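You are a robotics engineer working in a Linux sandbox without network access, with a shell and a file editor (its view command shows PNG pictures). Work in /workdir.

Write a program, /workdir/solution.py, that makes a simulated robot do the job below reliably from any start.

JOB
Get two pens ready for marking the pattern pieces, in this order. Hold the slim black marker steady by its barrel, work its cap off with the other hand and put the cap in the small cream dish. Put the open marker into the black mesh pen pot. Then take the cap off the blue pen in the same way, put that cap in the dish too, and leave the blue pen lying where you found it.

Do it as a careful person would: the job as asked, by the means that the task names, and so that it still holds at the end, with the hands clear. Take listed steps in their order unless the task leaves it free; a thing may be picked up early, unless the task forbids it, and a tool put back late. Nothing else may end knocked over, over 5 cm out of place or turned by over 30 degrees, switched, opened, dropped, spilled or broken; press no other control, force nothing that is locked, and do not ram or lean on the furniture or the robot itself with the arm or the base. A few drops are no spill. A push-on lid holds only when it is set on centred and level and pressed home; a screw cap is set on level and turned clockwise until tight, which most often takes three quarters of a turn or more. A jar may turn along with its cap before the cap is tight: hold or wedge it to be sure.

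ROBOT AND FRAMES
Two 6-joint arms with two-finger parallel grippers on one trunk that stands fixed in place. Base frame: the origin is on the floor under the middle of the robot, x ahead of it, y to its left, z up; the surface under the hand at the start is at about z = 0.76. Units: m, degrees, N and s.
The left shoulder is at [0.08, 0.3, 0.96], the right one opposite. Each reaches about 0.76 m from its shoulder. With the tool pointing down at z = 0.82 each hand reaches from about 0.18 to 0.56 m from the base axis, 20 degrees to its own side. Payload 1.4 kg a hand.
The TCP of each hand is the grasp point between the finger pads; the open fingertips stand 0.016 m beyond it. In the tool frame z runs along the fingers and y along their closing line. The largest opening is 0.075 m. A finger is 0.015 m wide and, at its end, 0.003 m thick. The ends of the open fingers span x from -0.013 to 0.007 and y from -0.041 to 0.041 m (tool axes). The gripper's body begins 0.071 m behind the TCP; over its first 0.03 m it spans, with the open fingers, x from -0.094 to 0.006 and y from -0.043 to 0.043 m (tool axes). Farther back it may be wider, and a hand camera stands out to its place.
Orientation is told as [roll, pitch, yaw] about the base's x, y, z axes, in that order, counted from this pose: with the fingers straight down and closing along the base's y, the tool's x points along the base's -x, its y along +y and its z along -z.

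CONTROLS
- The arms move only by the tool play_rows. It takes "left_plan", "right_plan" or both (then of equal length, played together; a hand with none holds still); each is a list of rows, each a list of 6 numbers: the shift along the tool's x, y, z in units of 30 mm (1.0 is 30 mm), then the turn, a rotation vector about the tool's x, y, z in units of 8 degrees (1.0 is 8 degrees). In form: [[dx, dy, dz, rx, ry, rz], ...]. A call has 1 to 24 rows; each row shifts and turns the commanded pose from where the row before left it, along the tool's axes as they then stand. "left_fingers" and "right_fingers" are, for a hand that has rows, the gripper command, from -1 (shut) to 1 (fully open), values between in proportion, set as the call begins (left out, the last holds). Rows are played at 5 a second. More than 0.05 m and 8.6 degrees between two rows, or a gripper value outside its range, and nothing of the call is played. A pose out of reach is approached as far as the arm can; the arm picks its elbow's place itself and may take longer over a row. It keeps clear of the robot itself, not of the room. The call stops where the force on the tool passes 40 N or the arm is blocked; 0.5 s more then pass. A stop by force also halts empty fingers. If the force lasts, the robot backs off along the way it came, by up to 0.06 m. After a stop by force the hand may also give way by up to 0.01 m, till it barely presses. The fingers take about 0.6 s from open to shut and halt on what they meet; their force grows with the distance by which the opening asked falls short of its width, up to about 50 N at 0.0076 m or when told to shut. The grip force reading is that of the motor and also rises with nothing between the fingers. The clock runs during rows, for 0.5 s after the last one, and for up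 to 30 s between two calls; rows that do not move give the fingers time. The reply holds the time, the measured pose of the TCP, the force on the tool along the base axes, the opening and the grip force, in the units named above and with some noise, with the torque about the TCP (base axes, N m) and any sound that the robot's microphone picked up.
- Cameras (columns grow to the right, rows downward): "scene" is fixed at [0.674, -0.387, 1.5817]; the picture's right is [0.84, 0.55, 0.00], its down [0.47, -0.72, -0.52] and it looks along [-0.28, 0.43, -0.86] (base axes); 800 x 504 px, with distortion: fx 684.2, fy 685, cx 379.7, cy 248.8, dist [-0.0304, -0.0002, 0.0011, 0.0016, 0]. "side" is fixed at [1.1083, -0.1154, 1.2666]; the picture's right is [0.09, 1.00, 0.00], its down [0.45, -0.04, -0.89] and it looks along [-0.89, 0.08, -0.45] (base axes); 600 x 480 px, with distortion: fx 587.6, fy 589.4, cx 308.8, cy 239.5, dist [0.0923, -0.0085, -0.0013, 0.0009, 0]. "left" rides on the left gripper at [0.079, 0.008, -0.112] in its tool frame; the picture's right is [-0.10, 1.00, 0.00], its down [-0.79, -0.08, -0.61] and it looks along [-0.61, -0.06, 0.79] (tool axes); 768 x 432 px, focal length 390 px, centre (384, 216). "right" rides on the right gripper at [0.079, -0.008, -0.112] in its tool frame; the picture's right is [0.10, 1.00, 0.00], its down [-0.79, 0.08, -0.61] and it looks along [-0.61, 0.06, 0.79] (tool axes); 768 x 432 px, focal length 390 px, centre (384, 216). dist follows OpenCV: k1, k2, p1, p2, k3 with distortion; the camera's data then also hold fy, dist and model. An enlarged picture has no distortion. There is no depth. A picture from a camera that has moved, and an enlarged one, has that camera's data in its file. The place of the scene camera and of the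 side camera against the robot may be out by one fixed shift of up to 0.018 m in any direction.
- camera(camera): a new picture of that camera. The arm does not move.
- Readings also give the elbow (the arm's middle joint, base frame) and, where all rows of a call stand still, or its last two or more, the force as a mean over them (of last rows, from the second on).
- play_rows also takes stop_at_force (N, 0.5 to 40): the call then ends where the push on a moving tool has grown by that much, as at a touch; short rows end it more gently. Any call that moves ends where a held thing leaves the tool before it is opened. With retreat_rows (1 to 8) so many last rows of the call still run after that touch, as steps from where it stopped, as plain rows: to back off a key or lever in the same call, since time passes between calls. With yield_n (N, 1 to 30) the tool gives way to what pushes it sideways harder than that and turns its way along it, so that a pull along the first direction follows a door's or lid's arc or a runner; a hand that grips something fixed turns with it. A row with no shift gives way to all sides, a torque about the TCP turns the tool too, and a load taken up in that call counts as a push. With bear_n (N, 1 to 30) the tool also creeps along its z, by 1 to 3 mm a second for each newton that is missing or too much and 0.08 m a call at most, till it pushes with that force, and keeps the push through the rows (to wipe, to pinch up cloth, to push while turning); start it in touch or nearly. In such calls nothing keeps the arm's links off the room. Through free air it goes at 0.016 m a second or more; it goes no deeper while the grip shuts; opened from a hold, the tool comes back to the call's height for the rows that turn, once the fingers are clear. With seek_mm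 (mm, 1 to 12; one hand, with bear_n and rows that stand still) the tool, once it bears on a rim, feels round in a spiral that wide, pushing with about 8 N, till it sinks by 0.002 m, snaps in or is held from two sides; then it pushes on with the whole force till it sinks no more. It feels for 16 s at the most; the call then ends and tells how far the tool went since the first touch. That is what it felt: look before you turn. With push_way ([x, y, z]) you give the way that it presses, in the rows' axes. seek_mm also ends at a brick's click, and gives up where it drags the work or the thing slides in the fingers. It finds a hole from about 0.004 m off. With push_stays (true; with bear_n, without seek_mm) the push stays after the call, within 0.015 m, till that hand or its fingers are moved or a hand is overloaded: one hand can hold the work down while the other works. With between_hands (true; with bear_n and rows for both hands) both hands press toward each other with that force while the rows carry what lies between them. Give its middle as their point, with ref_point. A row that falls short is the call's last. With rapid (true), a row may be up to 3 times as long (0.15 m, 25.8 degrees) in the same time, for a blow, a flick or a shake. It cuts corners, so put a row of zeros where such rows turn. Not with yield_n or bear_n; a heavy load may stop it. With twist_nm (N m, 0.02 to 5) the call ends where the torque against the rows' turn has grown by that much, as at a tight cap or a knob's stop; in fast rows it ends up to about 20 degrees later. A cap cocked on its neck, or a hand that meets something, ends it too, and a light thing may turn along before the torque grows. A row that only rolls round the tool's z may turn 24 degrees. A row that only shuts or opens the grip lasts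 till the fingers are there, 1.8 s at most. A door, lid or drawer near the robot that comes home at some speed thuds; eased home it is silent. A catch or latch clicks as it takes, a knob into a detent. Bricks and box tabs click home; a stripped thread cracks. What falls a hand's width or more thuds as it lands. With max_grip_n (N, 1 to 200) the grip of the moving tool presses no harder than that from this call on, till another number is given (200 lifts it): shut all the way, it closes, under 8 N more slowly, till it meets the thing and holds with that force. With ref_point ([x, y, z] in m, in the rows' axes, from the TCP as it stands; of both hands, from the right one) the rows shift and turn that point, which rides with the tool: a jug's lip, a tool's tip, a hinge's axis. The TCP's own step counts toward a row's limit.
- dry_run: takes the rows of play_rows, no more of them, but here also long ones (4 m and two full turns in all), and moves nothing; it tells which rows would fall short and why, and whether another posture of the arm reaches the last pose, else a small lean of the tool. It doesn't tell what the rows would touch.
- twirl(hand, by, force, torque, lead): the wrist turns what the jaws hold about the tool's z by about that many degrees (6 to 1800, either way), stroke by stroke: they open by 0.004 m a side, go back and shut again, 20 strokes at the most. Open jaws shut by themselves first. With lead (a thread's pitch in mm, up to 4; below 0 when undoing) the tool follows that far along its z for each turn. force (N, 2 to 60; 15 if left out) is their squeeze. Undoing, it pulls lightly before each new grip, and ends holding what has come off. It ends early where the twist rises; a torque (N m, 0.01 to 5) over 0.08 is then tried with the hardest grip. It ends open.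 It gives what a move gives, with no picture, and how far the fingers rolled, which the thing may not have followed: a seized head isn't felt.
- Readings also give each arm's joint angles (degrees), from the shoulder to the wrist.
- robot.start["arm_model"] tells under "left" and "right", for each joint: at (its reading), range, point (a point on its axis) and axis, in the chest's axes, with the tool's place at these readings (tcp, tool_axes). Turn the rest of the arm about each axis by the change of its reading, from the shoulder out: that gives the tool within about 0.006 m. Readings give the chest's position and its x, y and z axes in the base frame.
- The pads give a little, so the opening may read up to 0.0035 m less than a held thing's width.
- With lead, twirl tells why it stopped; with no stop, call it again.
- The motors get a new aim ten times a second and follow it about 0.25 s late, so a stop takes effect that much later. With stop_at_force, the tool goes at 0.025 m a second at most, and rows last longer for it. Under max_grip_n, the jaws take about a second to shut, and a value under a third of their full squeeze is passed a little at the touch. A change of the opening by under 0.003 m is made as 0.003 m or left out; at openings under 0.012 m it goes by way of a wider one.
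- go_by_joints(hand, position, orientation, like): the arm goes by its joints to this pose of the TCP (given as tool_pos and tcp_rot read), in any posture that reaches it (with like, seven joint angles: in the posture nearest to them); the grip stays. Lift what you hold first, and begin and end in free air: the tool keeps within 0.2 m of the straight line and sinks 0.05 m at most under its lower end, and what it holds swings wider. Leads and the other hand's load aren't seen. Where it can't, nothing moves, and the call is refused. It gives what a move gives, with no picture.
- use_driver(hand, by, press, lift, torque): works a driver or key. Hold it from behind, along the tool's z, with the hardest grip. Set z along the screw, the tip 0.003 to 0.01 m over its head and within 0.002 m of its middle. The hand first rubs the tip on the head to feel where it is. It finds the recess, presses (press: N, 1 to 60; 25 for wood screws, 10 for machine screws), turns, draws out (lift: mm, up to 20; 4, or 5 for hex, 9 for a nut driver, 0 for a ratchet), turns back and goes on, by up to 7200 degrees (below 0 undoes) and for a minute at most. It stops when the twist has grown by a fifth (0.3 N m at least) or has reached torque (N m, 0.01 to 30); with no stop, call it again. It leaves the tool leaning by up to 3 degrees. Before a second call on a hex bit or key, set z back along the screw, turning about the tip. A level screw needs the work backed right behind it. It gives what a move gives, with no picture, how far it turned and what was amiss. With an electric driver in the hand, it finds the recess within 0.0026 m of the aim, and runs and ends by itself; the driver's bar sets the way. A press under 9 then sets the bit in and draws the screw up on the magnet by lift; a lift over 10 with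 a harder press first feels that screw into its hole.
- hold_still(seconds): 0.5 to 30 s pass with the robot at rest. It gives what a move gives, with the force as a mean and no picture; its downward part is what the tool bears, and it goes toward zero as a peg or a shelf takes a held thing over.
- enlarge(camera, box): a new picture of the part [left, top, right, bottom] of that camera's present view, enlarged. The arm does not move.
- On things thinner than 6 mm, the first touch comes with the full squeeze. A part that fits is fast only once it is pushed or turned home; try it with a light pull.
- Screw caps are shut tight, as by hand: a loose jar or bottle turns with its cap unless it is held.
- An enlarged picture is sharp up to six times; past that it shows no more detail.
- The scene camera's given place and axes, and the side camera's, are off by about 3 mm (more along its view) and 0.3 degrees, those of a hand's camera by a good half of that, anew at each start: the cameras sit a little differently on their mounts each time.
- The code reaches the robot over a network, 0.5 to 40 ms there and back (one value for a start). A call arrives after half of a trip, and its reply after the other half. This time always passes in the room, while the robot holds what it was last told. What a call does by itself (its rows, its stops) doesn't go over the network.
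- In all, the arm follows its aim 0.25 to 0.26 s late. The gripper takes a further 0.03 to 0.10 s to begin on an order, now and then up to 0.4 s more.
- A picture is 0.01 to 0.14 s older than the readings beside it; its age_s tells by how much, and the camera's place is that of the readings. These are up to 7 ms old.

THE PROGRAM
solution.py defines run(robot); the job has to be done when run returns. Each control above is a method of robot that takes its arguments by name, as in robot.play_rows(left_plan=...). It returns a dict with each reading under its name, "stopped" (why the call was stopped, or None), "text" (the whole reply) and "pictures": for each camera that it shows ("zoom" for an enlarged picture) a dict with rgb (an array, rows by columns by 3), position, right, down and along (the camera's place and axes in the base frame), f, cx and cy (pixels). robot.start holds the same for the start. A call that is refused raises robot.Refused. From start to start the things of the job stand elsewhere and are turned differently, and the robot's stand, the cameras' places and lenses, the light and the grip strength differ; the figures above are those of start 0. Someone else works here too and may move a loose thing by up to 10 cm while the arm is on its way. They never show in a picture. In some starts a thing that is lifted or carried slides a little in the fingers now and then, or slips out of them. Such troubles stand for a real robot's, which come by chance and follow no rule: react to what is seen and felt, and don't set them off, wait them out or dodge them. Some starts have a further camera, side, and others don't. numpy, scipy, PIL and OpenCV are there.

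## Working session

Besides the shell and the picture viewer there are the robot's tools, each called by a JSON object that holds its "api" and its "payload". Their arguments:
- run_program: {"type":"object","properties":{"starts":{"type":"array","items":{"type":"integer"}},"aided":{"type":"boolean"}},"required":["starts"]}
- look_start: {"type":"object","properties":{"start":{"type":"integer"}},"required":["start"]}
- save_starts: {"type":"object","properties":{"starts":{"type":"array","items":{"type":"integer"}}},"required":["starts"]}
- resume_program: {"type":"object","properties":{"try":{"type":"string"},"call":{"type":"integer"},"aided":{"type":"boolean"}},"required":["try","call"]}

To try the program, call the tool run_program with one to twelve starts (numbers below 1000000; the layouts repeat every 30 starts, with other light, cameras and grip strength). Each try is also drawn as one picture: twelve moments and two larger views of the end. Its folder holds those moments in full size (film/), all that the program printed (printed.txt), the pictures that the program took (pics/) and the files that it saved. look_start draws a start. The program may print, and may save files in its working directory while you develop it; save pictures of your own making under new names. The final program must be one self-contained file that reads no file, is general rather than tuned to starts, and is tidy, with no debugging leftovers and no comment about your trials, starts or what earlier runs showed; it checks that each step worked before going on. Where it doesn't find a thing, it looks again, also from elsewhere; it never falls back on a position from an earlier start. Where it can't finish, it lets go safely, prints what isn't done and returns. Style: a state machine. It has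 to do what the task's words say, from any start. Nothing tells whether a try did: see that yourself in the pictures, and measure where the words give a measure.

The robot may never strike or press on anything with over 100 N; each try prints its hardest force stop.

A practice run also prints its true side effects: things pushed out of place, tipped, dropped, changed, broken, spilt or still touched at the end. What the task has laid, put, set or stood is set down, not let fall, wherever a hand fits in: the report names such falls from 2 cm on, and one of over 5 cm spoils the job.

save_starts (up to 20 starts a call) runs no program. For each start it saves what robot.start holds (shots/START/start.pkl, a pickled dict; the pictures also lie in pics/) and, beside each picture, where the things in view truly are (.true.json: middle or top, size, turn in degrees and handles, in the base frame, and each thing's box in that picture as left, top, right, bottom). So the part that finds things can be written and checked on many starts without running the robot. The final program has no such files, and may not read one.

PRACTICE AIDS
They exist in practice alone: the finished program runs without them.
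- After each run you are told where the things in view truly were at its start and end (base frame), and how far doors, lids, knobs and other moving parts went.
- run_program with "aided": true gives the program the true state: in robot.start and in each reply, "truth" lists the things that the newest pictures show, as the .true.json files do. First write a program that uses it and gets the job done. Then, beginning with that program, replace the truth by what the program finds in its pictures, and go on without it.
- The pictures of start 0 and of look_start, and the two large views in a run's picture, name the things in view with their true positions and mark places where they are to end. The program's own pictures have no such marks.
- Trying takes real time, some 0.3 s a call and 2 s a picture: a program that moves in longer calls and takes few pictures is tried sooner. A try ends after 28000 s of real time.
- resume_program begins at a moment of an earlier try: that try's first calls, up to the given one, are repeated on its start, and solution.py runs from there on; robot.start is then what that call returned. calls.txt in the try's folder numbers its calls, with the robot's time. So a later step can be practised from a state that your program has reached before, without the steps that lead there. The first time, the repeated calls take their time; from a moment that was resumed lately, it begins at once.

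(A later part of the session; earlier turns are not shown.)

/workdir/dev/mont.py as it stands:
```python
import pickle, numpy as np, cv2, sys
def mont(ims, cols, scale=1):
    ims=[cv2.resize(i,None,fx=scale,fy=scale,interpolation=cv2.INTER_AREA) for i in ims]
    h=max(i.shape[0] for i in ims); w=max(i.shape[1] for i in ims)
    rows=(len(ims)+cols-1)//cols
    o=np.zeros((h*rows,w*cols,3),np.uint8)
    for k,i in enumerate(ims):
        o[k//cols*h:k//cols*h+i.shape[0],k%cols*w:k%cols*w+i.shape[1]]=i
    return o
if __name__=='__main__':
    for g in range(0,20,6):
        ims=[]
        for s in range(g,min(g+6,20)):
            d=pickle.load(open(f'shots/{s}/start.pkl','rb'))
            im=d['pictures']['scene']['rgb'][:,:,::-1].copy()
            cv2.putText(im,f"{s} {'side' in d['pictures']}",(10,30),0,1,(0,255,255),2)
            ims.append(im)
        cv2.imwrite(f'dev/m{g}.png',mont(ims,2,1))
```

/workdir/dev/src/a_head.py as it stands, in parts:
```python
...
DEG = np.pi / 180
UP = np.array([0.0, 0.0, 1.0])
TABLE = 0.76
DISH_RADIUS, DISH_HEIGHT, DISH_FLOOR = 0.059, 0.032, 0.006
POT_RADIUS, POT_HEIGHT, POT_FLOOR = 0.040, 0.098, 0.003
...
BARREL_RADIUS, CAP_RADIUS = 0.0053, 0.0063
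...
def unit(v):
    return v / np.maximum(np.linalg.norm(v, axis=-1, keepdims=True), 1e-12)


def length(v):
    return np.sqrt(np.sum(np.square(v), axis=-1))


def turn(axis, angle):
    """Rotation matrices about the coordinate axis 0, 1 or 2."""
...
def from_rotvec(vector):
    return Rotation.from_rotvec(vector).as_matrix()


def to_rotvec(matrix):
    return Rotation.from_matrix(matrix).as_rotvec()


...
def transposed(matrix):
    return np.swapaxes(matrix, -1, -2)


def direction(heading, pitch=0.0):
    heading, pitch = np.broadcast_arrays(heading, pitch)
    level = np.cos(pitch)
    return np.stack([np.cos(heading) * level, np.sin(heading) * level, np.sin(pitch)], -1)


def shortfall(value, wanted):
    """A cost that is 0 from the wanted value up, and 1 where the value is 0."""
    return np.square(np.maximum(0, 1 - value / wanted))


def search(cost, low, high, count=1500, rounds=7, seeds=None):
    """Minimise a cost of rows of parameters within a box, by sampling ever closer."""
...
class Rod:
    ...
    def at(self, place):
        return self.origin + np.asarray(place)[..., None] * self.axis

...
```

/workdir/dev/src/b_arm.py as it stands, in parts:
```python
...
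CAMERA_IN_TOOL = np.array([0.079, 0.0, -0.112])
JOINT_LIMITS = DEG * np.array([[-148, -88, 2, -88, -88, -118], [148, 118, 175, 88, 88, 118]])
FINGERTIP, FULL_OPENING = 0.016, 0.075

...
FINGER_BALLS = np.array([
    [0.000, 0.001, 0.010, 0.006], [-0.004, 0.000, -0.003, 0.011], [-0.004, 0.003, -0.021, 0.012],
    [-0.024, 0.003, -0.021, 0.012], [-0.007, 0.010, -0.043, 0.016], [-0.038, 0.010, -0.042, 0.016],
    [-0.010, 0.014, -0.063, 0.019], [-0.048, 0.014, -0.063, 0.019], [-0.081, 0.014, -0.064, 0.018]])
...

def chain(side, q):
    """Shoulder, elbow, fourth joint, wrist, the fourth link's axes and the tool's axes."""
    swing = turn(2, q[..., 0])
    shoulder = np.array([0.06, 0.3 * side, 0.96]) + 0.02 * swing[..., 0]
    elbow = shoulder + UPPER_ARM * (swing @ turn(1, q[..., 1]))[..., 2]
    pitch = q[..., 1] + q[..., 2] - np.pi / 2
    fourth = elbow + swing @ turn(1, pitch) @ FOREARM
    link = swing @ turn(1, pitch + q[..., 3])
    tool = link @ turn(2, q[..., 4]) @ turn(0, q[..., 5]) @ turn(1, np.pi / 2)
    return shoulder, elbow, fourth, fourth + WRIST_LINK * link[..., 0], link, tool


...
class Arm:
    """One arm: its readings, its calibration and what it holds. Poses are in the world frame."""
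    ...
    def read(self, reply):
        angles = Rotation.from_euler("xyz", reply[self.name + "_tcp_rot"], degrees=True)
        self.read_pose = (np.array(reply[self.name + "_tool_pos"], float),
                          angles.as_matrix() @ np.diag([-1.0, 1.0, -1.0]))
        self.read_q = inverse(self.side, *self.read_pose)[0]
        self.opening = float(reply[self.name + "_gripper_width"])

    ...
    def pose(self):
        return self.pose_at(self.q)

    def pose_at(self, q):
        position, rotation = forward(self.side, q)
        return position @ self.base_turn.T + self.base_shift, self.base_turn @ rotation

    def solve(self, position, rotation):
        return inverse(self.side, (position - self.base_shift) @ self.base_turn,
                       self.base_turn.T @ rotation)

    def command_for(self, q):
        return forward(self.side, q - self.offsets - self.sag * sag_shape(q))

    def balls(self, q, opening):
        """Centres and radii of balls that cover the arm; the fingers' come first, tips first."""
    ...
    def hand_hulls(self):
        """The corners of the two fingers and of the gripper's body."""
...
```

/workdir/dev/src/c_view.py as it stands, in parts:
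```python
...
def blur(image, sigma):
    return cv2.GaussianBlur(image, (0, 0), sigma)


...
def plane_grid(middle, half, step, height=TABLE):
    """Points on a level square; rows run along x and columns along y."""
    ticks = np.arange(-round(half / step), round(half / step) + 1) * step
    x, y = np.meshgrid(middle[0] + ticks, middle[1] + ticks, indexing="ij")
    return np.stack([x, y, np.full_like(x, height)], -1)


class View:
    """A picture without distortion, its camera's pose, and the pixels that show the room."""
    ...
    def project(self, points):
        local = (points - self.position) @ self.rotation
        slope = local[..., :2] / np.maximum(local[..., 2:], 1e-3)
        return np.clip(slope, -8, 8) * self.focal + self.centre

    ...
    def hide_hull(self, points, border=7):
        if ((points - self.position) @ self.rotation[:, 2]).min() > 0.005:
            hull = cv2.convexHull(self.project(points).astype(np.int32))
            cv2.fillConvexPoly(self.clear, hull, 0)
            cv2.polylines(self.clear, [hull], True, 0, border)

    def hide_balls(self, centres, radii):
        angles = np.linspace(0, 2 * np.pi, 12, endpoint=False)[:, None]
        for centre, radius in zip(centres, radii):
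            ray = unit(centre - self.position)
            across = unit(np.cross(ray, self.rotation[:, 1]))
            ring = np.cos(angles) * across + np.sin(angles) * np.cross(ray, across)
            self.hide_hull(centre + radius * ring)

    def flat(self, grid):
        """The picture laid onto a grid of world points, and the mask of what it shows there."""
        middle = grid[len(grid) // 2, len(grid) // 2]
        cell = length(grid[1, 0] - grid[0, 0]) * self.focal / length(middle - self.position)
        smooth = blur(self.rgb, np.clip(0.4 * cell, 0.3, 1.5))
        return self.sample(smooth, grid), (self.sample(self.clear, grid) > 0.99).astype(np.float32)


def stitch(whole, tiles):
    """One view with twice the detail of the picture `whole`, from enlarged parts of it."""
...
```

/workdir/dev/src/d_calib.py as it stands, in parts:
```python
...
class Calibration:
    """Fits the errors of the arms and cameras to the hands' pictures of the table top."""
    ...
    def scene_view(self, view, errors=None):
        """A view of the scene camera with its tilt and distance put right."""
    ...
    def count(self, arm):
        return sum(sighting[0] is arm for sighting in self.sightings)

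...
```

```bash
cd /workdir/dev/src; cat > f_rig.py <<'E'


# ---------------------------------------------------------------------------- moving and looking

class Setback(Exception):
    """A step did not work out. The job takes stock and tries again."""


class Rig:
    """The robot at its table: moves that keep clear of the things, and calibrated views."""

    def __init__(self, robot):
        self.robot = robot
        self.arms = [Arm(name, robot.start) for name in ("left", "right")]
        self.calibration = None
        self.dish = self.pot = None
        self.pot_filled = False
        self.lying = {}

    def other(self, arm):
        return self.arms[arm is self.arms[0]]

    # -- clearances

    def room_gaps(self, centres, radii):
        """For each ball, its distance from the dish, the pot, lying pens and unseen clutter."""
        gaps = np.maximum(0.45 - np.abs(centres[..., 1]), centres[..., 2] - TABLE - 0.15)
        walls = [(self.dish, (0.032, DISH_FLOOR), (DISH_RADIUS, DISH_HEIGHT)),
                 (self.pot, (POT_RADIUS, 0), (POT_RADIUS, POT_HEIGHT))]
        if self.pot_filled:
            walls += [(self.pot, (0, 0.14), (0.055, 0.125)), (self.pot, (0.05, 0.1), (0.055, 0.125))]
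        for middle, low, high in walls:
            if middle is not None:
                section = np.stack([length(centres[..., :2] - middle[:2]), centres[..., 2] - TABLE], -1)
                gaps = np.minimum(gaps, segment_distance(section, np.array(low), np.array(high)))
        for part, rod in self.lying.items():
            gaps = np.minimum(gaps, segment_distance(centres, *rod.at(part.span)) - CAP_RADIUS)
        return gaps - radii

    @staticmethod
    def body(arm, q, opening=None, load=None):
        """Balls that cover an arm and, after them, what it holds."""
        centres, radii = arm.balls(q, arm.opening if opening is None else opening)
        if load is not None:
            position, rotation = arm.pose_at(q)
            held = load.rod.at(np.linspace(*load.part.span, LOAD_BALLS))
            centres = np.concatenate([centres, position[..., None, :] + held @ transposed(rotation)], -2)
            radii = np.r_[radii, [0.008] * LOAD_BALLS]
        return centres, radii

    def other_gaps(self, arm, centres, radii):
        """For each ball, its distance from the other arm as that stands."""
        other = self.other(arm)
        return ball_gaps(centres, radii, *self.body(other, other.q, load=other.load)).min(-1)

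    def clearance(self, arm, q):
        """The least distance of an arm and its load from anything else."""
        centres, radii = self.body(arm, q, load=arm.load)
        gaps = np.minimum(self.room_gaps(centres, radii), self.other_gaps(arm, centres, radii))
        return np.minimum(gaps, centres[..., 2] - radii - TABLE).min(-1)

    def table_margin(self, points):
        """How far points lie inside the part of the table that the hands' cameras have seen."""
        corners = cv2.convexHull(self.calibration.table_points.astype(np.float32))[:, 0]
        along = unit(np.roll(corners, -1, axis=0) - corners)
        inward = np.stack([-along[:, 1], along[:, 0]], -1)
        return (points[..., :2] @ inward.T - (corners * inward).sum(1)).min(-1)

    # -- moves

    def call(self, control, **arguments):
        reply = getattr(self.robot, control)(**arguments)
        for arm in self.arms:
            arm.read(reply)
        return reply

    def rest_where_it_is(self, arm):
        """After a stop the commanded pose is unknown: make it the measured one."""
        position, rotation = arm.command = arm.read_pose
        angles = Rotation.from_matrix(rotation @ np.diag([-1.0, 1.0, -1.0])).as_euler("xyz", True)
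        try:
            self.call("go_by_joints", hand=arm.name, position=position.tolist(),
                      orientation=angles.tolist())
        except self.robot.Refused:
            pass

    def follow(self, arm, waypoints, pace=1.0):
        """Command the joints along straight lines through waypoints."""
        rows, poses, start = [], [arm.command], arm.commanded_q
        for goal in waypoints:
            shares = np.linspace(0, 1, 21)[:, None]
            positions, rotations = arm.command_for(start + shares * (goal - start))
            steps = 20 * max(length(np.diff(positions, axis=0)).max() / 0.03,
                             length(to_rotvec(transposed(rotations[:-1]) @ rotations[1:])).max() / (7 * DEG))
            shares = np.linspace(0, 1, int(steps / pace) + 2)[1:, None]
            poses += zip(*arm.command_for(start + shares * (goal - start)))
            start = goal
        for (position, rotation), (next_position, next_rotation) in zip(poses, poses[1:]):
            rows.append(np.r_[(next_position - position) @ rotation / 0.03,
                              to_rotvec(rotation.T @ next_rotation) / (8 * DEG)].tolist())
        for first in range(0, len(rows), 24):
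            reply = self.call("play_rows", **{arm.name + "_plan": rows[first:first + 24]})
            arm.command = poses[min(first + 24, len(rows))]
            if reply["stopped"]:
                self.rest_where_it_is(arm)
                raise Setback(f"the {arm.name} arm stopped: {reply['stopped']}")

    def settle(self, arm, q, tolerance=0.0015, tries=4):
        """Lead the command past the goal until the soft joints have got there."""
        position, rotation = arm.pose_at(q)
        for _ in range(tries):
            if (length(position - arm.pose[0]) < tolerance
                    and length(to_rotvec(rotation.T @ arm.pose[1])) < 15 * tolerance):
                break
            lead = arm.commanded_q - arm.q
            self.follow(arm, [q + np.clip(lead, -2.2 * FRICTION_LAG, 2.2 * FRICTION_LAG)])

    def go(self, arm, waypoints, pace=1.0, tolerance=0.0015):
        goal = waypoints[-1]
        last_leg = goal - ([arm.q] + list(waypoints))[-2]
        lead = 0.8 * FRICTION_LAG * np.tanh(last_leg / (0.15 * DEG))
        self.follow(arm, list(waypoints[:-1]) + [goal + lead], pace)
        self.settle(arm, goal, tolerance)

    def glide(self, arm, position, rotation, pace=0.4, tolerance=0.0015):
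        """Move the tool along a straight line."""
        here, axes = arm.pose
        shares = np.linspace(0, 1, int(length(position - here) / 0.03) + 2)[1:, None]
        waypoints, margins = arm.solve(here + shares * (position - here),
                                       from_rotvec(shares * to_rotvec(rotation @ axes.T)) @ axes)
        if margins.min() < -3 * DEG:
            raise Setback(f"a straight move is out of the {arm.name} arm's reach")
        self.go(arm, waypoints, pace, tolerance)

    def route(self, arm, goal):
        """Waypoints to joint angles by a way that is clear."""
        start = arm.q
        shares = np.linspace(0, 1, 31)
        bumps = np.stack([np.interp(shares, [0, 0.2, 0.8, 1], row) for row in np.eye(4)[1:3]], -1)
        straight = start + shares[:, None] * (goal - start)
        ends = self.clearance(arm, straight[[0, -1]])
        wanted = np.minimum(0.028, np.minimum(ends[0] + 0.1 * shares, ends[1] + 0.1 * shares[::-1]))

        def paths(detours):
            return straight + bumps @ detours.reshape(-1, 2, 6)

        def cost(detours):
            q = paths(detours)
            beyond = np.maximum(JOINT_LIMITS[0] + 6 * DEG - q, q - JOINT_LIMITS[1] + 6 * DEG)
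            total = 400 * np.maximum(0, wanted - self.clearance(arm, q)).max(-1)
            total += 50 * np.maximum(0, beyond[:, [6, 24]]).sum((1, 2))
            total += 50 * np.maximum(0, 24 * DEG - q[:, [6, 24], 2]).sum(1)
            places = arm.pose_at(q)[0]
            if arm.load is not None:
                total += 30 * np.maximum(0, 0.05 - self.table_margin(places)).mean(-1)
            return total + 4 * length(np.diff(places, axis=1)).sum(-1) + 0.3 * length(detours)

        detours = np.zeros(12)
        if (wanted - self.clearance(arm, straight)).max() > 0.002:
            positions, rotations = arm.pose_at(straight[[0, 6, 24, -1]])
            seeds = [detours]
            for rise in (0.02, 0.04, 0.07, 0.1, 0.15):
                raised = arm.solve(positions + rise * UP, rotations)[0]
                seeds += [(raised[pair] - straight[[6, 24]]).ravel() for pair in ([0, 3], [1, 2])]
            limit = np.tile([0.5, 0.7, 0.7, 0.7, 0.6, 0.6], 2)
            detours = search(cost, -limit, limit, 70, 8, np.array(seeds))[0]
        path = paths(detours)[0]
        if (np.minimum(wanted - 0.004, 0.012) - self.clearance(arm, path)).max() > 0:
            raise Setback(f"no clear way for the {arm.name} arm")
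        return path[[6, 24, -1]] if detours.any() else path[[-1]]

    def travel(self, arm, goal, tolerance=0.02):
        self.go(arm, self.route(arm, goal), 1.0 if arm.load is None else 0.8, tolerance)

    def fingers(self, arm, opening):
        self.call("play_rows", **{arm.name + "_plan": [[0] * 6] * 2,
                                  arm.name + "_fingers": 2 * opening / FULL_OPENING - 1})

    def park(self, arm):
        if length(arm.q - arm.home) > 3 * DEG:
            self.travel(arm, arm.home)

    # -- views

    def hide_arms(self, view, own=None):
        for arm in self.arms:
            for hull in arm.hand_hulls():
                view.hide_hull(hull)
            if arm is not own:
                centres, radii = arm.balls(arm.q, arm.opening)
                first = 2 * len(FINGER_BALLS) if self.calibration else 0
                view.hide_balls(centres[first:], radii[first:] + (0 if self.calibration else 0.008))
        return view

    def overview(self):
        """All that the scene camera sees, in twice its detail."""
        whole = self.robot.camera(camera="scene")["pictures"]["scene"]
        height, width = whole["rgb"].shape[:2]
        boxes = [[x * width, y * height, (x + 0.54) * width, (y + 0.54) * height]
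                 for x in (0, 0.46) for y in (0, 0.46)]
        view = stitch(whole, [self.robot.enlarge(camera="scene", box=[int(b) for b in box])
                              ["pictures"]["zoom"] for box in boxes])
        return self.hide_arms(self.calibration.scene_view(view) if self.calibration else view)

    def scene_close_up(self, point, radius):
        """An enlarged view of the scene camera around a point."""
        whole = self.calibration.scene_view(self.calibration.scene)
        size = whole.size / 2
        share = np.clip(radius * whole.focal / length(point - whole.position) / size[1], 0.17, 0.9)
        corner = np.clip(whole.project(point) / 2 - share * size / 2, 0, (1 - share) * size)
        box = [int(b) for b in (*corner, *(corner + share * size))]
        picture = self.robot.enlarge(camera="scene", box=box)["pictures"]["zoom"]
        return self.hide_arms(self.calibration.scene_view(View(picture)))

    def hand_view(self, arm):
        """A new picture of a hand's camera. It also serves to refine the calibration."""
        self.call("hold_still", seconds=0.5)
        picture = self.robot.camera(camera=arm.name)["pictures"][arm.name]
        self.calibration.learn(arm, picture, self.hide_arms(self.calibration.hand_view(arm, picture), arm))
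        return self.hide_arms(self.calibration.hand_view(arm, picture), arm)

    def viewpoint(self, arm, point, distance=0.24, wrist=None):
        """Joint angles at which a point shows above the fingertips in a hand's picture."""
        def joints(rows):
            heading, tilt, roll, reach = rows.T
            aim = turn(2, heading) @ turn(1, np.pi - tilt) @ turn(2, heading + roll)
            rotation = aim @ turn(1, 21 * DEG)
            return arm.solve(point - reach[..., None] * aim[..., 2] - rotation @ CAMERA_IN_TOOL, rotation)

        def cost(rows):
            q, margin = joints(rows)
            total = 20 * shortfall(margin, 12 * DEG) + 20 * shortfall(self.clearance(arm, q), 0.045)
            total += 2 * rows[:, 1] ** 2 + np.square((rows[:, 3] - distance) / 0.08)
            liked, weight = ((0, 0), 0.1) if wrist is None else (wrist, 3)
            return total + weight * np.square(q[:, 4:] - liked).sum(-1)

        best, least = search(cost, [-np.pi, 0, -np.pi, 0.18], [np.pi, 60 * DEG, np.pi, 0.42], 900)
        return joints(best)[0], least

    def calibrate(self, scene, places):
        """Let each hand look at places on the table with its wrist turned in several ways."""
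        self.calibration = Calibration(scene, self.arms)
        wrists = DEG * np.array([(0, 0), (25, 75), (-25, 20), (0, -75), (25, -20), (-20, -50), (0, 50)])
        for arm in self.arms:
            self.fingers(arm, 0.03)
            nearest = sorted(places, key=lambda place: -arm.side * place[1])
            for number, wrist in enumerate(wrists):
                if self.calibration.count(arm) < 4:
                    place = nearest[number % len(nearest)]
                    self.travel(arm, self.viewpoint(arm, place, wrist=wrist * arm.side)[0])
                    self.hand_view(arm)
            self.park(arm)
            if self.calibration.count(arm) < 2:
                raise Setback(f"the {arm.name} hand's pictures do not match the table")
E
python3 - <<'E'
s=open('a_head.py').read()
s=s.replace('''def shortfall(''','''def segment_distance(points, start, end):
    share = np.clip((points - start) @ (end - start) / np.sum(np.square(end - start)), 0, 1)
    return length(points - start - share[..., None] * (end - start))


def ball_gaps(centres, radii, other_centres, other_radii):
    """The table of distances between the balls of two sets."""
    squares = (np.square(centres).sum(-1)[..., None] + np.square(other_centres).sum(-1)[..., None, :]
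               - 2 * centres @ transposed(other_centres))
    return np.sqrt(np.maximum(squares, 0)) - radii[:, None] - other_radii


def shortfall(''')
open('a_head.py','w').write(s)
s=open('b_arm.py').read()
s=s.replace('''FINGERTIP, FULL''','''FRICTION_LAG = DEG * np.array([0.4, 0.8, 0.45, 0.45, 0.35, 0.35])
FINGERTIP, FULL''').replace('''

def chain(''','''LOAD_BALLS = 8


def chain(''',1)
open('b_arm.py','w').write(s)
E
cat > ../build.sh <<'E'
cd /workdir/dev; cat src/*.py > sol.py
E
cat > ../spy.py <<'E'
import pickle, time, copy, numpy as np, os
class Spy:
    """logs calls and truth for development"""
    def __init__(s,robot):
        s.r=robot; s.start=robot.start; s.Refused=robot.Refused; s.n=0; s.log=[]; s.truth=s.things(robot.start); s.k=0; s.t=0
    def things(s,r):
        t=r.get('truth') or []
        return t if isinstance(t,list) else t['things']
    def __getattr__(s,name):
        def f(**k):
            s.n+=1
            r=getattr(s.r,name)(**k)
            if r.get('pictures'): s.truth=s.things(r)
            s.t=r.get('time_s',s.t)
            s.log.append((s.n,name,k,{a:b for a,b in r.items() if a!='pictures'}))
            return r
        return f
    def save_view(s,tag,v,rig,**more):
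        d=dict(v.__dict__); d['rgb']=np.clip(v.rgb,0,255).astype(np.float16 if tag=='over' else np.uint8); d['clear']=v.clear.astype(np.uint8)
        arms={a.name:dict(q=a.q,pose=a.pose,opening=a.opening,hulls=a.hand_hulls(),load=None if a.load is None else (a.load.part.name,a.load.part.span,a.load.rod.origin,a.load.rod.axis,a.load.place)) for a in rig.arms}
        pickle.dump(dict(view=d,truth=s.truth,arms=arms,base=(rig.arms[0].base_shift,rig.arms[0].base_turn),**more),open(f'v{s.n:03d}_{tag}.pkl','wb'))
def hook(sol,spy):
    R=sol.Rig
    o1,o2,o3=R.overview,R.scene_close_up,R.hand_view
    def a(self): v=o1(self); spy.save_view('over',v,self); return v
    def b(self,p,r): v=o2(self,p,r); spy.save_view('zoom',v,self,point=p); return v
    def c(self,arm): v=o3(self,arm); spy.save_view(arm.name,v,self); return v
    R.overview,R.scene_close_up,R.hand_view=a,b,c
    l=sol.Calibration.learn
    def learn(self,arm,picture,view):
        p0,R0=arm.pose; t=time.process_time(); ok=l(self,arm,picture,view); p,Rr=arm.pose
        if ok:
            S=self.sightings[-1]; tp=self.pivot+(1+self.values[2])*(S[5]-self.pivot); v=self.hand_view(arm,picture); dR=S[6]@v.rotation.T
            e=tp+dR@(p-v.position)-p
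        print(f'  [{spy.n}] learn',arm.name,ok,'change',np.round((p-p0)*1000,1),'%.1f deg'%np.degrees(sol.length(sol.to_rotvec(Rr@R0.T))),('resid %s %.2f'%(np.round(e*1000,1),np.degrees(sol.length(sol.to_rotvec(dR))))) if ok else '','%.1fs'%(time.process_time()-t),file=spy.out)
        return ok
    sol.Calibration.learn=learn
E
sh ../build.sh; cd /workdir; cat > solution.py <<'E'
import sys; sys.path.insert(0,'/workdir/dev')
import sol, spy as S, numpy as np, pickle, traceback
def run(robot):
    spy=S.Spy(robot); spy.out=open('dbg.txt','w'); S.hook(sol,spy)
    T={t['name']:np.array(t['centre']) for t in spy.truth}
    rig=sol.Rig(spy); v=rig.overview()
    rig.dish,rig.pot=T['button dish'],T['pen pot']
    a,b=T['pattern marker'],T['blue fabric pen']
    try:
        rig.calibrate(v,[a,b,(a+b)/2])
        print(np.round(rig.calibration.values/np.maximum(1e-9,rig.calibration.SPREAD),1),file=spy.out)
        for n,arm in (('pattern marker',0),('button dish',0),('blue fabric pen',1),('pen pot',1)):
            arm=rig.arms[arm]; rig.park(rig.other(arm))
            rig.scene_close_up(T[n],0.11)
            T.update({t['name']:np.array(t['centre']) for t in spy.truth}); rig.dish,rig.pot=T['button dish'],T['pen pot']
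            rig.travel(arm,rig.viewpoint(arm,T[n])[0],0.0015); rig.hand_view(arm)
    except Exception: traceback.print_exc()
    pickle.dump(spy.log,open('log.pkl','wb')); spy.out.close()
E
```

```text
(no output)
```

{"api": "run_program", "payload": {"starts": [0,9], "aided": true}}

```text
start 0: the program ran to its end; ended at 85 s after 60 calls; force stops 0; side effects: none; picture: runs/005_start0/film.png
truly, at the start (base frame, m): pattern marker middle [0.587, 0.116, 0.766], turned -135.0 degrees; button dish middle [0.418, 0.05, 0.776], turned -64.0 degrees; pen pot middle [0.609, -0.04, 0.809], turned -73.0 degrees; blue fabric pen middle [0.512, -0.149, 0.766], turned -135.0 degrees; pen cap middle [0.551, -0.191, 0.766], turned -135.0 degrees; red fabric pen middle [0.586, -0.245, 0.766], turned -128.0 degrees; pen cap middle [0.544, 0.155, 0.766], turned -135.0 degrees; pen cap middle [0.629, -0.283, 0.766], turned -128.0 degrees; pocket welt piece middle [0.672, -0.205, 0.761], its own corners [[0.644, -0.106, 0.76], [0.573, -0.177, 0.76], [0.7, -0.304, 0.761], [0.771, -0.233, 0.76]], 100% lying open; steam iron middle [0.212, -0.614, 0.829], turned 164.0 degrees; interfacing offcut middle [0.544, -0.634, 0.766], its own corners [[0.537, -0.597, 0.766], [0.483, -0.653, 0.767], [0.559, -0.661, 0.766], [0.619, -0.645, 0.766]], 100% lying open
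truly, at the end (base frame, m): pattern marker middle [0.587, 0.116, 0.766], turned -135.0 degrees; button dish middle [0.418, 0.05, 0.776], turned -64.0 degrees; pen pot middle [0.609, -0.04, 0.809], turned -73.0 degrees; blue fabric pen middle [0.512, -0.149, 0.766], turned -135.0 degrees; pen cap middle [0.551, -0.191, 0.766], turned -135.0 degrees; red fabric pen middle [0.586, -0.245, 0.766], turned -128.0 degrees; pocket welt piece middle [0.672, -0.205, 0.761], its own corners [[0.644, -0.106, 0.76], [0.573, -0.177, 0.76], [0.7, -0.304, 0.761], [0.771, -0.233, 0.76]], 100% lying open; pen cap middle [0.544, 0.155, 0.766], turned -135.0 degrees; pen cap middle [0.629, -0.283, 0.766], turned -128.0 degrees; pattern weight middle [0.866, 0.103, 0.775], turned -135.0 degrees; under sleeve pattern middle [0.903, -0.153, 0.761], its own corners [[0.799, 0.049, 0.761], [0.7, -0.049, 0.761], [0.976, -0.396, 0.761], [1.146, -0.269, 0.761]], 100% lying open; under sleeve piece middle [0.903, -0.153, 0.76], its own corners [[0.799, 0.049, 0.76], [0.7, -0.049, 0.76], [0.976, -0.396, 0.76], [1.146, -0.269, 0.76]], 100% lying open; pattern weight middle [0.921, 0.051, 0.775], turned -115.0 degrees; pattern weight middle [0.971, -0.005, 0.775], turned -95.0 degrees
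truly, parts that move: spray button slides from 0 (shut) to 5 (open) mm: -0 at the start, -0 to -0 on the way, -0 at the end; steam slider slides from 0 (shut) to 10 (open) mm: 0 at the start, 0 to 0 on the way, 0 at the end; fill flap turns from 0 (shut) to 120 (open) degrees: -0 at the start, -0 to -0 on the way, -0 at the end; heat dial turns from 0 (shut) to 270 (open) degrees: 0 at the start, 0 to 0 on the way, 0 at the end

start 9: the program ran to its end; ended at 95 s after 67 calls; force stops 0; side effects: none; picture: runs/005_start9/film.png
truly, at the start (base frame, m): pattern marker middle [0.622, 0.152, 0.766], turned -135.0 degrees; button dish middle [0.42, 0.058, 0.776], turned -103.0 degrees; pen pot middle [0.573, -0.019, 0.809], turned 47.0 degrees; blue fabric pen middle [0.548, -0.113, 0.766], turned -135.0 degrees; pen cap middle [0.579, 0.191, 0.766], turned -135.0 degrees; pen cap middle [0.587, -0.156, 0.766], turned -135.0 degrees; red fabric pen middle [0.621, -0.209, 0.766], turned -128.0 degrees; pen cap middle [0.665, -0.247, 0.766], turned -128.0 degrees; pocket welt piece middle [0.707, -0.17, 0.761], its own corners [[0.679, -0.071, 0.76], [0.608, -0.141, 0.76], [0.735, -0.269, 0.761], [0.806, -0.198, 0.76]], 100% lying open; interfacing offcut middle [0.579, -0.599, 0.766], its own corners [[0.573, -0.562, 0.766], [0.519, -0.618, 0.767], [0.595, -0.625, 0.766], [0.655, -0.61, 0.766]], 100% lying open
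truly, at the end (base frame, m): pattern marker middle [0.622, 0.152, 0.766], turned -135.0 degrees; button dish middle [0.42, 0.058, 0.776], turned -103.0 degrees; pen pot middle [0.573, -0.019, 0.809], turned 47.0 degrees; blue fabric pen middle [0.548, -0.113, 0.766], turned -135.0 degrees; pen cap middle [0.587, -0.156, 0.766], turned -135.0 degrees; pen cap middle [0.579, 0.191, 0.766], turned -135.0 degrees; red fabric pen middle [0.621, -0.209, 0.766], turned -128.0 degrees; pocket welt piece middle [0.707, -0.17, 0.761], its own corners [[0.679, -0.071, 0.76], [0.608, -0.141, 0.76], [0.735, -0.269, 0.761], [0.806, -0.198, 0.76]], 100% lying open; pen cap middle [0.665, -0.247, 0.766], turned -128.0 degrees; pattern weight middle [0.902, 0.138, 0.775], turned -135.0 degrees
truly, parts that move: fill flap turns from 0 (shut) to 120 (open) degrees: -0 at the start, -0 to -0 on the way, -0 at the end
```

```bash
cd /workdir; cat runs/005_start*/dbg.txt; df -h . | tail -1
```

```text
  [9] learn left True change [3.6 7.  0.4] 2.6 deg resid [ 0.1 -0.1 -0.1] 0.02 0.9s
  [12] learn left True change [0.6 3.8 1.4] 0.5 deg resid [-0.1  0.6  0.9] 0.14 0.7s
  [15] learn left True change [-2.  -3.3 -3.3] 0.3 deg resid [ 0.3 -0.5 -0.6] 0.29 0.6s
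  [18] learn left True change [ 1.9 -0.2 -1.7] 0.2 deg resid [ 0.2 -0.1 -0.1] 0.07 0.7s
  [23] learn right True change [-4.3  0.2  0.3] 3.2 deg resid [-0.   0.2 -0. ] 0.09 0.9s
  [26] learn right True change [4.2 2.3 0.7] 0.4 deg resid [ 0.5  0.  -0.7] 0.18 0.8s
  [29] learn right True change [-1.  -0.3 -1.9] 0.4 deg resid [-0.5 -0.1  0.1] 0.33 0.9s
  [32] learn right True change [-0.7  0.6  1. ] 0.1 deg resid [-0.4 -0.1 -0.1] 0.27 0.7s
[-0.7  0.3 -0.   0.9  0.3  1.5  1.4 -0.   2.3 -0.2  0.8 -0.   0.   1.5
  0.4 -0.4  0.2  0.9  0.1 -0.9 -0.4 -1.   0.6  1.   0.3  0.6 -1.3  0.2
  1.3  0.4  0.3 -0.4  0.  -0.8  1.  -0.3 -0.7  1.9 -1.2  0.1 -0.7  1.3
  0.2]
  [38] learn left True change [ 0.2 -0.2 -0.5] 0.0 deg resid [ 0.4 -1.1  0.1] 0.20 1.1s
  [46] learn left True change [-0.4  0.7 -1.4] 0.2 deg resid [-1.  -0.6 -1.5] 0.25 1.2s
  [51] learn right True change [ 0.3  0.2 -0.2] 0.1 deg resid [ 0.6 -0.3 -0.2] 0.36 0.9s
  [60] learn right True change [-1.1 -0.4  0.2] 0.3 deg resid [-0.4 -0.3 -0. ] 0.12 1.1s
  [9] learn left True change [5.7 0.3 7.1] 2.2 deg resid [-0.   0.1  0.2] 0.02 1.0s
  [12] learn left True change [-0.4 -0.5 -1.7] 0.3 deg resid [ 0.4 -0.1 -0.4] 0.39 0.7s
  [15] learn left True change [-1.3 -1.  -1.3] 0.4 deg resid [ 1.3 -2.8 -2.3] 0.87 0.9s
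  [18] learn left True change [ 0.1  0.1 -0.4] 0.2 deg resid [0.  0.1 0.3] 0.18 0.7s
  [23] learn right True change [ 5.  -2.1 -1.1] 1.9 deg resid [ 0.5 -0.3 -0.3] 0.28 0.9s
  [26] learn right True change [0.3 1.2 0.5] 0.1 deg resid [ 0.2 -0.1 -0. ] 0.06 1.1s
  [29] learn right True change [ 0.2  0.7 -1.6] 0.1 deg resid [ 0.1 -0.  -0.9] 0.70 0.9s
  [32] learn right True change [-0.3  0.   0.2] 0.0 deg resid [0.3 0.3 0.4] 0.26 0.6s
[ 0.7  0.5 -0.4  0.3  0.   0.8  0.9  0.   0.2  0.1 -0.1  0.   0.   1.1
  0.8 -0.2  0.6  0.6  0.8 -0.6 -0.2  0.  -0.4  0.4 -0.6  0.2  0.2 -0.1
 -0.4 -0.9 -0.1 -0.1  0.5 -0.1 -0.  -0.9  0.4  0.6 -0.6 -0.7 -0.1  0.1
  0.2]
  [40] learn left True change [ 0.2  0.5 -1.3] 0.0 deg resid [ 0.   0.6 -0. ] 0.08 1.2s
  [49] learn left True change [ 0.2 -0.3 -0.3] 0.2 deg resid [-0.2 -0.5 -2.3] 0.29 0.7s
  [58] learn right True change [ 0.5  0.3 -0.8] 0.1 deg resid [-1.1 -1.9 -1.9] 0.78 0.9s
  [67] learn right True change [-0.2  0.1 -0. ] 0.0 deg resid [-0.2  0.2 -0.1] 0.27 1.3s
/dev/vda        252G  1.9G   80G   3% /
```

```bash
cd /workdir/dev/src; cat > e_find.py <<'E'


# ---------------------------------------------------------------------------- finding things

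@dataclass(frozen=True)
class Part:
    """A capped pen, a bare barrel or a cap, with its radius at places along it."""
    name: str
    colour: str
    places: tuple
    radii: tuple

    @property
    def span(self):
        return self.places[0], self.places[-1]

    @property
    def middle(self):
        return sum(self.span) / 2

    def radius(self, place):
        return np.interp(place, self.places, self.radii)


def capped(name, colour):
    return Part(name, colour, (REAR, REAR + 0.003, CAP_MOUTH - 1e-4, CAP_MOUTH, CAP_TOP),
                (0.003, BARREL_RADIUS, BARREL_RADIUS, CAP_RADIUS, CAP_RADIUS))


def bare(name, colour):
    return Part("open " + name, colour, (REAR, REAR + 0.003, 0.046, NIB),
                (0.003, BARREL_RADIUS, BARREL_RADIUS, 0.001))


def cap_of(name, colour):
    return Part(f"{name}'s cap", colour, (CAP_MOUTH, CAP_TOP), (CAP_RADIUS, CAP_RADIUS))


def likeness(rgb, colour):
    """For each pixel, from 0 to 1, how well it fits a pen's colour."""
    red, green, blue = np.moveaxis(np.log(blur(rgb, 1) + 10), -1, 0)
    bluish = np.clip((blue - (red + green) / 2 - 0.2) / 0.2, 0, 1)
    reddish = np.clip((red - (blue + green) / 2 - 0.4) / 0.25, 0, 1)
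    return {"blue": bluish, "red": reddish, "black": 1 - np.maximum(bluish, reddish)}[colour]


def slopes(rgb, down=0.8, across=0.8):
    """The slopes of the logarithm of a picture along its rows' and its columns' count."""
    smooth = cv2.GaussianBlur(np.log(rgb + 12), (0, 0), sigmaX=across, sigmaY=down)
    return np.gradient(smooth, axis=(0, 1))


def edge_field(rgb, mask):
    """Edges as complex numbers: their strength from 0 to 1, and twice their normal's angle."""
    along_x, along_y = slopes(rgb)
    field = np.square(along_x + 1j * along_y).sum(-1)
    inner = cv2.erode(mask, np.ones((5, 5)))
    usual = np.median(np.abs(field)[inner > 0]) if inner.any() else 1
    return inner * field / (np.abs(field) + 8 * usual + 1e-5)


def correlate(image, kernel):
    return cv2.filter2D(np.ascontiguousarray(image, np.float32), -1, kernel.astype(np.float32),
                        borderType=cv2.BORDER_CONSTANT)


def kernel_points(half, cell):
    grid = plane_grid((0, 0), half, cell)
    return grid[..., 0] + 1j * grid[..., 1]


def ring_response(view, middle, half, height, radius, width):
    """For each centre on a 1 mm grid: how much of a level ring shows as edges, and how much
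    brighter its inside is than its outside."""
    rim = round(1000 * radius) + 12
    rgb, mask = view.flat(plane_grid(middle, half + rim / 1000, 0.001, TABLE + height))
    field, points = edge_field(rgb, mask), kernel_points(rim / 1000, 0.001)
    ring = np.exp(-0.5 * np.square((np.abs(points) - radius) / width))
    radial = ring * np.exp(2j * np.angle(points))
    seen = np.maximum(correlate(mask, ring), 0.6 * ring.sum())
    edges = (correlate(field.real, radial.real) + correlate(field.imag, radial.imag)) / seen
    inside, outside = (correlate(mask * np.log(rgb.mean(-1) + 12), band) / (correlate(mask, band) + 1)
                       for band in (np.abs(points) < radius, np.abs(np.abs(points) - radius - 0.008) < 0.004))
    return edges[rim:-rim, rim:-rim], (inside - outside)[rim:-rim, rim:-rim]


def best_centre(response, middle, half):
    index = np.unravel_index(response.argmax(), response.shape)
    return plane_grid(middle, half, 0.001)[index], float(response[index])


def find_dish(view, middle, half):
    """The dish's place on the table within a square, and a score that is above 1 if it is sure."""
    edges, contrast = ring_response(view, middle, half, DISH_HEIGHT - 0.001, DISH_RADIUS - 0.001, 0.001)
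    return best_centre(edges * np.clip(contrast / 0.6, 0, 1) / 0.45, middle, half)


def find_pot(view, middle, half):
    """The pot's place on the table within a square, and a score that is above 1 if it is sure."""
    rim = ring_response(view, middle, half, POT_HEIGHT - 0.002, POT_RADIUS - 0.002, 0.0017)[0]
    foot = ring_response(view, middle, half, 0.003, POT_RADIUS - 0.002, 0.0017)[0]
    return best_centre((np.minimum(rim, 3 * foot + 0.15) + np.minimum(foot, rim)) / 0.45, middle, half)


class Strip:
    """A view's picture of the surroundings of a guessed pen, laid out along that pen."""

    CELL = 0.0003

    def __init__(self, view, part, guess, half_width=0.03):
        self.eye, self.part = view.position, part
        self.middle = guess.at(part.middle)
        across = unit(np.cross(self.middle - self.eye, guess.axis))
        self.axes = np.stack([guess.axis, across], -1)
        self.normal = np.cross(guess.axis, across)
        self.half = np.round(np.array([part.span[1] - part.middle + 0.05, half_width]) / self.CELL)
        cells = np.stack(np.meshgrid(*(np.arange(-n, n + 1) for n in self.half), indexing="ij"), -1)
        rgb, mask = view.flat(self.middle + self.CELL * cells @ self.axes.T)
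        mask = cv2.erode(mask, np.ones((9, 5)))
        layers = []
        for slope in (slopes(rgb, down=6)[1], slopes(rgb, down=1.2, across=3)[0]):
            power = np.square(slope).sum(-1)
            usual = np.median(power[mask > 0]) if mask.any() else 1
            crest = power / (cv2.dilate(power, np.ones((5, 5))) + 1e-9)
            layers.append(crest * power / (power + 12 * usual + 1e-6))
        self.layers = np.dstack(layers + [likeness(rgb, part.colour), mask]) * mask[..., None]

    def score(self, rod):
        """For each pose: how well the part's outline shows there, and the share that is in view."""
        part = self.part
        low, high = part.span
        rays = np.stack([rod.at(low), rod.at(high)], 1) - self.eye
        nearer = ((self.middle - self.eye) @ self.normal / (rays @ self.normal))[..., None]
        ends = (self.eye + nearer * rays - self.middle) @ self.axes
        across = unit(ends[:, 1:] - ends[:, :1]) @ [[0, 1], [-1, 0]]

        def probe(places, offsets):
            shares = np.broadcast_to((places - low) / (high - low), (len(ends), np.shape(offsets)[-1]))[..., None]
            scale = nearer[:, :1] + shares * (nearer[:, 1:] - nearer[:, :1])
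            points = ends[:, :1] + shares * (ends[:, 1:] - ends[:, :1]) + scale * offsets[:, None] * across
            cells = (points / self.CELL + self.half)[..., ::-1].astype(np.float32)
            return np.moveaxis(cv2.remap(self.layers, cells, None, cv2.INTER_LINEAR), -1, 0)

        places = np.repeat(np.linspace(low + 0.003, high - 0.003, 20), 2)
        sides = np.tile([-1, 1], 20)
        edge, _, _, seen = probe(places, sides * part.radius(places))
        clutter, _, spill, _ = probe(places[::3], sides[::3] * (part.radius(places[::3]) + 0.002))
        _, _, colour, colour_seen = probe(places[::3], sides[::3] * 0.6 * part.radius(places[::3]))
        beyond = np.repeat([low - 0.016, low - 0.008, high + 0.008, high + 0.016], 2)
        overrun = probe(beyond, sides[:8] * np.maximum(part.radius(beyond), BARREL_RADIUS))[0]
        slant = np.abs((unit(rays) * rod.axis[:, None]).sum(-1))
        bulge = part.radius([low, high]) * slant / np.sqrt(1.01 - slant ** 2)
        tips = np.repeat([low, high] + [-1, 1] * bulge, 2, axis=1)
        closed = probe(tips, sides[:4] * 0.001)[1]
        share = seen.mean(1)
        total = edge.mean(1) / np.maximum(share, 0.5) + 0.15 * closed.mean(1)
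        total -= 0.3 * clutter.mean(1) + 0.25 * overrun.mean(1)
        total -= 0.7 * (colour_seen - colour).mean(1) / np.maximum(share, 0.5)
        if part.colour != "black":
            total -= 0.5 * spill.mean(1)
        return total, share


def lying_rod(part, middle, heading):
    """The pose of a part that lies on the table with its middle over a point."""
    axis = direction(heading, (part.radii[-2] - part.radii[1]) / 0.105)
    centre = middle * [1, 1, 0] + (TABLE + (part.radii[1] + part.radii[-2]) / 2) * UP
    return Rod(centre - part.middle * axis, axis)


def pen_candidates(view, part, middle, half, count):
    """Rough middles and headings of what looks most like a lying part, within a square."""
    grid = plane_grid(middle, half + 0.08, 0.0008, TABLE + CAP_RADIUS)
    rgb, mask = view.flat(grid)
    field, colour = edge_field(rgb, mask), likeness(rgb, part.colour) * mask
    phase = field / (np.abs(field) + 1e-9)
    harmonics = [field * colour * phase ** n for n in range(3)]
    harmonics = [cv2.pyrDown(h.real) + 1j * cv2.pyrDown(h.imag) for h in harmonics]
    grid, colour = grid[::2, ::2], cv2.pyrDown(colour)
    reach = part.span[1] - part.middle
    points = kernel_points(reach + 0.035, 0.0016)
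    best, headings = np.zeros((2,) + colour.shape)
    for heading in np.arange(0, np.pi, 4 * DEG):
        local = points * np.exp(-1j * heading)
        along, across = np.abs(local.real), np.abs(local.imag)
        inside = (along < reach) & (across < 0.007)
        flanks = (along < reach) & (np.abs(across - 0.014) < 0.004)
        onward = (np.abs(along - reach - 0.02) < 0.015) & (across < 0.007)
        kernel = inside / inside.sum() - 0.7 * flanks / flanks.sum() - 0.7 * onward / onward.sum()
        evidence = colour
        if part.colour == "black":
            evidence = sum((h * np.exp(-1j * n * (2 * heading + np.pi))).real
                           for n, h in enumerate(harmonics, 1)).clip(0, 1.5)
        response = correlate(evidence, kernel)
        headings[response > best] = heading
        best = np.maximum(best, response)
    best[np.abs(grid[..., :2] - middle[:2]).max(-1) > half] = 0
    found = []
    while len(found) < count and best.max() > 0.08:
        index = np.unravel_index(best.argmax(), best.shape)
        found.append((grid[index], headings[index]))
        ends = [grid[index] + side * 0.4 * reach * direction(headings[index]) for side in (-1, 1)]
        best[segment_distance(grid, *ends) < 0.01] = 0
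    return found


def fit_lying(views, part, middle, heading, slack=0.006):
    """Fit a lying part near a guess, both ways round. Gives (score, pose) pairs, the better first."""
    strips = [Strip(view, part, lying_rod(part, middle, heading)) for view in views]
    along, across = direction(heading), direction(heading + np.pi / 2)
    fits = []
    for flip in (0, np.pi):
        def rods(rows):
            centre = middle + rows[..., :1] * along + rows[..., 1:2] * across
            return lying_rod(part, centre, heading + flip + rows[..., 2])

        def cost(rows):
            return -np.mean([strip.score(rods(rows))[0] for strip in strips], axis=0)

        limit = np.array([0.018, slack, 0.005 / (part.span[1] - part.middle)])
        best, least = search(cost, -limit, limit, 2000)
        fits.append((-least, rods(best)))
    return sorted(fits, key=lambda fit: -fit[0])
E
sh ../build.sh; cd /workdir; cat > dev/tl.py <<'E'
import sys,pickle,json,glob,time; sys.path.insert(0,'/workdir/dev')
from sol import *
from mont import mont
np.set_printoptions(precision=1,suppress=True,linewidth=200)
def load(f):
    d=pickle.load(open(f,'rb')); v=View.__new__(View); v.__dict__=d['view']; v.rgb=v.rgb.astype(np.float32); v.clear=v.clear.astype(np.float32); d['v']=v
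    for t in d['truth']:
        t['w']=d['base'][1]@np.array(t['centre'])+d['base'][0]*[1,1,0]
    return d
def start_view(s,cam='scene'):
    d=pickle.load(open(f'/workdir/shots/{s}/start.pkl','rb')); c=d['pictures'][cam]
    K=np.array([[c['f'],0,c['cx']-.5],[0,c['fy'],c['cy']-.5],[0,0,1]]); K2=K.copy(); K2[1,1]=c['f']
    v=View(dict(c,rgb=cv2.undistort(c['rgb'],K,np.array(c['dist']),None,K2)))
    class R: start=d
    Rig(R).hide_arms(v)
    return v,json.load(open(f'/workdir/shots/{s}/pics/000_scene.true.json'))['things']
def true_pen(T,name,key='centre'):
    b=[t for t in T if t['name']==name]
    caps=[np.array(t[key]) for t in T if t['name']=='pen cap']
    if not b or not caps: return None
    b=np.array(b[0][key]); c=min(caps,key=lambda c:abs(length(c-b)-.058))
    return Rod(b,unit(c-b)) if abs(length(c-b)-.058)<.004 else None
def show(v): return np.ascontiguousarray((255*(np.clip(v.rgb,0,255)[:,:,::-1]/255)**.7*(0.6+0.4*v.clear[...,None])).astype(np.uint8))
def draw(im,v,part,rod,col=(0,255,0)):
    s=np.linspace(*part.span,25); P=rod.at(s); n=unit(np.cross(P-v.position,rod.axis))*part.radius(s)[:,None]
    for u in v.project(np.vstack([P+n,P-n])): cv2.circle(im,(int(u[0]+.5),int(u[1]+.5)),1,col,-1)
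def drawring(im,v,c,r,h,col=(0,255,0)):
    for u in v.project(np.r_[c[:2],TABLE+h]+r*direction(np.linspace(0,6.28,30))): cv2.circle(im,(int(u[0]+.5),int(u[1]+.5)),1,col,-1)
E
cat > dev/t4.py <<'E'
from tl import *
def test(tag,v,T):
    N={t['name']:np.array(t['centre']) for t in T}; mid=np.array([.53,0,TABLE]); t0=time.time()
    d,sd=find_dish(v,mid,.33); p,sp=find_pot(v,mid,.33); off=(d-N['button dish'])*[1,1,0]
    s=f"{tag} dish {sd:.2f} {off[:2]*1000} pot {sp:.2f} {(p-N['pen pot']-off)[:2]*1000} {time.time()-t0:.1f}s"
    for n,c in (('pattern marker','black'),('blue fabric pen','blue')):
        part=capped(n,c); tr=true_pen(T,n); t0=time.time()
        F=[fit_lying([v],part,m,h) for m,h in pen_candidates(v,part,mid,.33,4)]
        k=int(np.argmax([f[0][0] for f in F])); f=F[k]
        s+=f" | {c} #{k} {f[0][0]:.2f}/{f[1][0]:.2f} next {max([g[0][0] for g in F if g is not f]+[0]):.2f} {(f[0][1].origin-tr.origin-off)[:2]*1000} {np.degrees(np.arccos(min(1,f[0][1].axis@tr.axis))):.0f} {time.time()-t0:.1f}s"
    print(s)
for f in sorted(glob.glob('runs/005*/v*over.pkl')):
    d=load(f); test(f[5:16],d['v'],d['truth'])
for s in range(20): test(s,*start_view(s))
E
python3 dev/t4.py
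```

```text
Traceback (most recent call last):
  File "/workdir/dev/t4.py", line 13, in <module>
    d=load(f); test(f[5:16],d['v'],d['truth'])
               ~~~~^^^^^^^^^^^^^^^^^^^^^^^^^^^
  File "/workdir/dev/t4.py", line 8, in test
    F=[fit_lying([v],part,m,h) for m,h in pen_candidates(v,part,mid,.33,4)]
       ~~~~~~~~~^^^^^^^^^^^^^^
  File "/workdir/dev/sol.py", line 718, in fit_lying
    strips = [Strip(view, part, lying_rod(part, middle, heading)) for view in views]
              ~~~~~^^^^^^^^^^^^^^^^^^^^^^^^^^^^^^^^^^^^^^^^^^^^^^
  File "/workdir/dev/sol.py", line 627, in __init__
    rgb, mask = view.flat(self.middle + self.CELL * cells @ self.axes.T)
                ~~~~~~~~~^^^^^^^^^^^^^^^^^^^^^^^^^^^^^^^^^^^^^^^^^^^^^^^
  File "/workdir/dev/sol.py", line 342, in flat
    middle = grid[len(grid) // 2, len(grid) // 2]
             ~~~~^^^^^^^^^^^^^^^^^^^^^^^^^^^^^^^^
IndexError: index 404 is out of bounds for axis 1 with size 201
```

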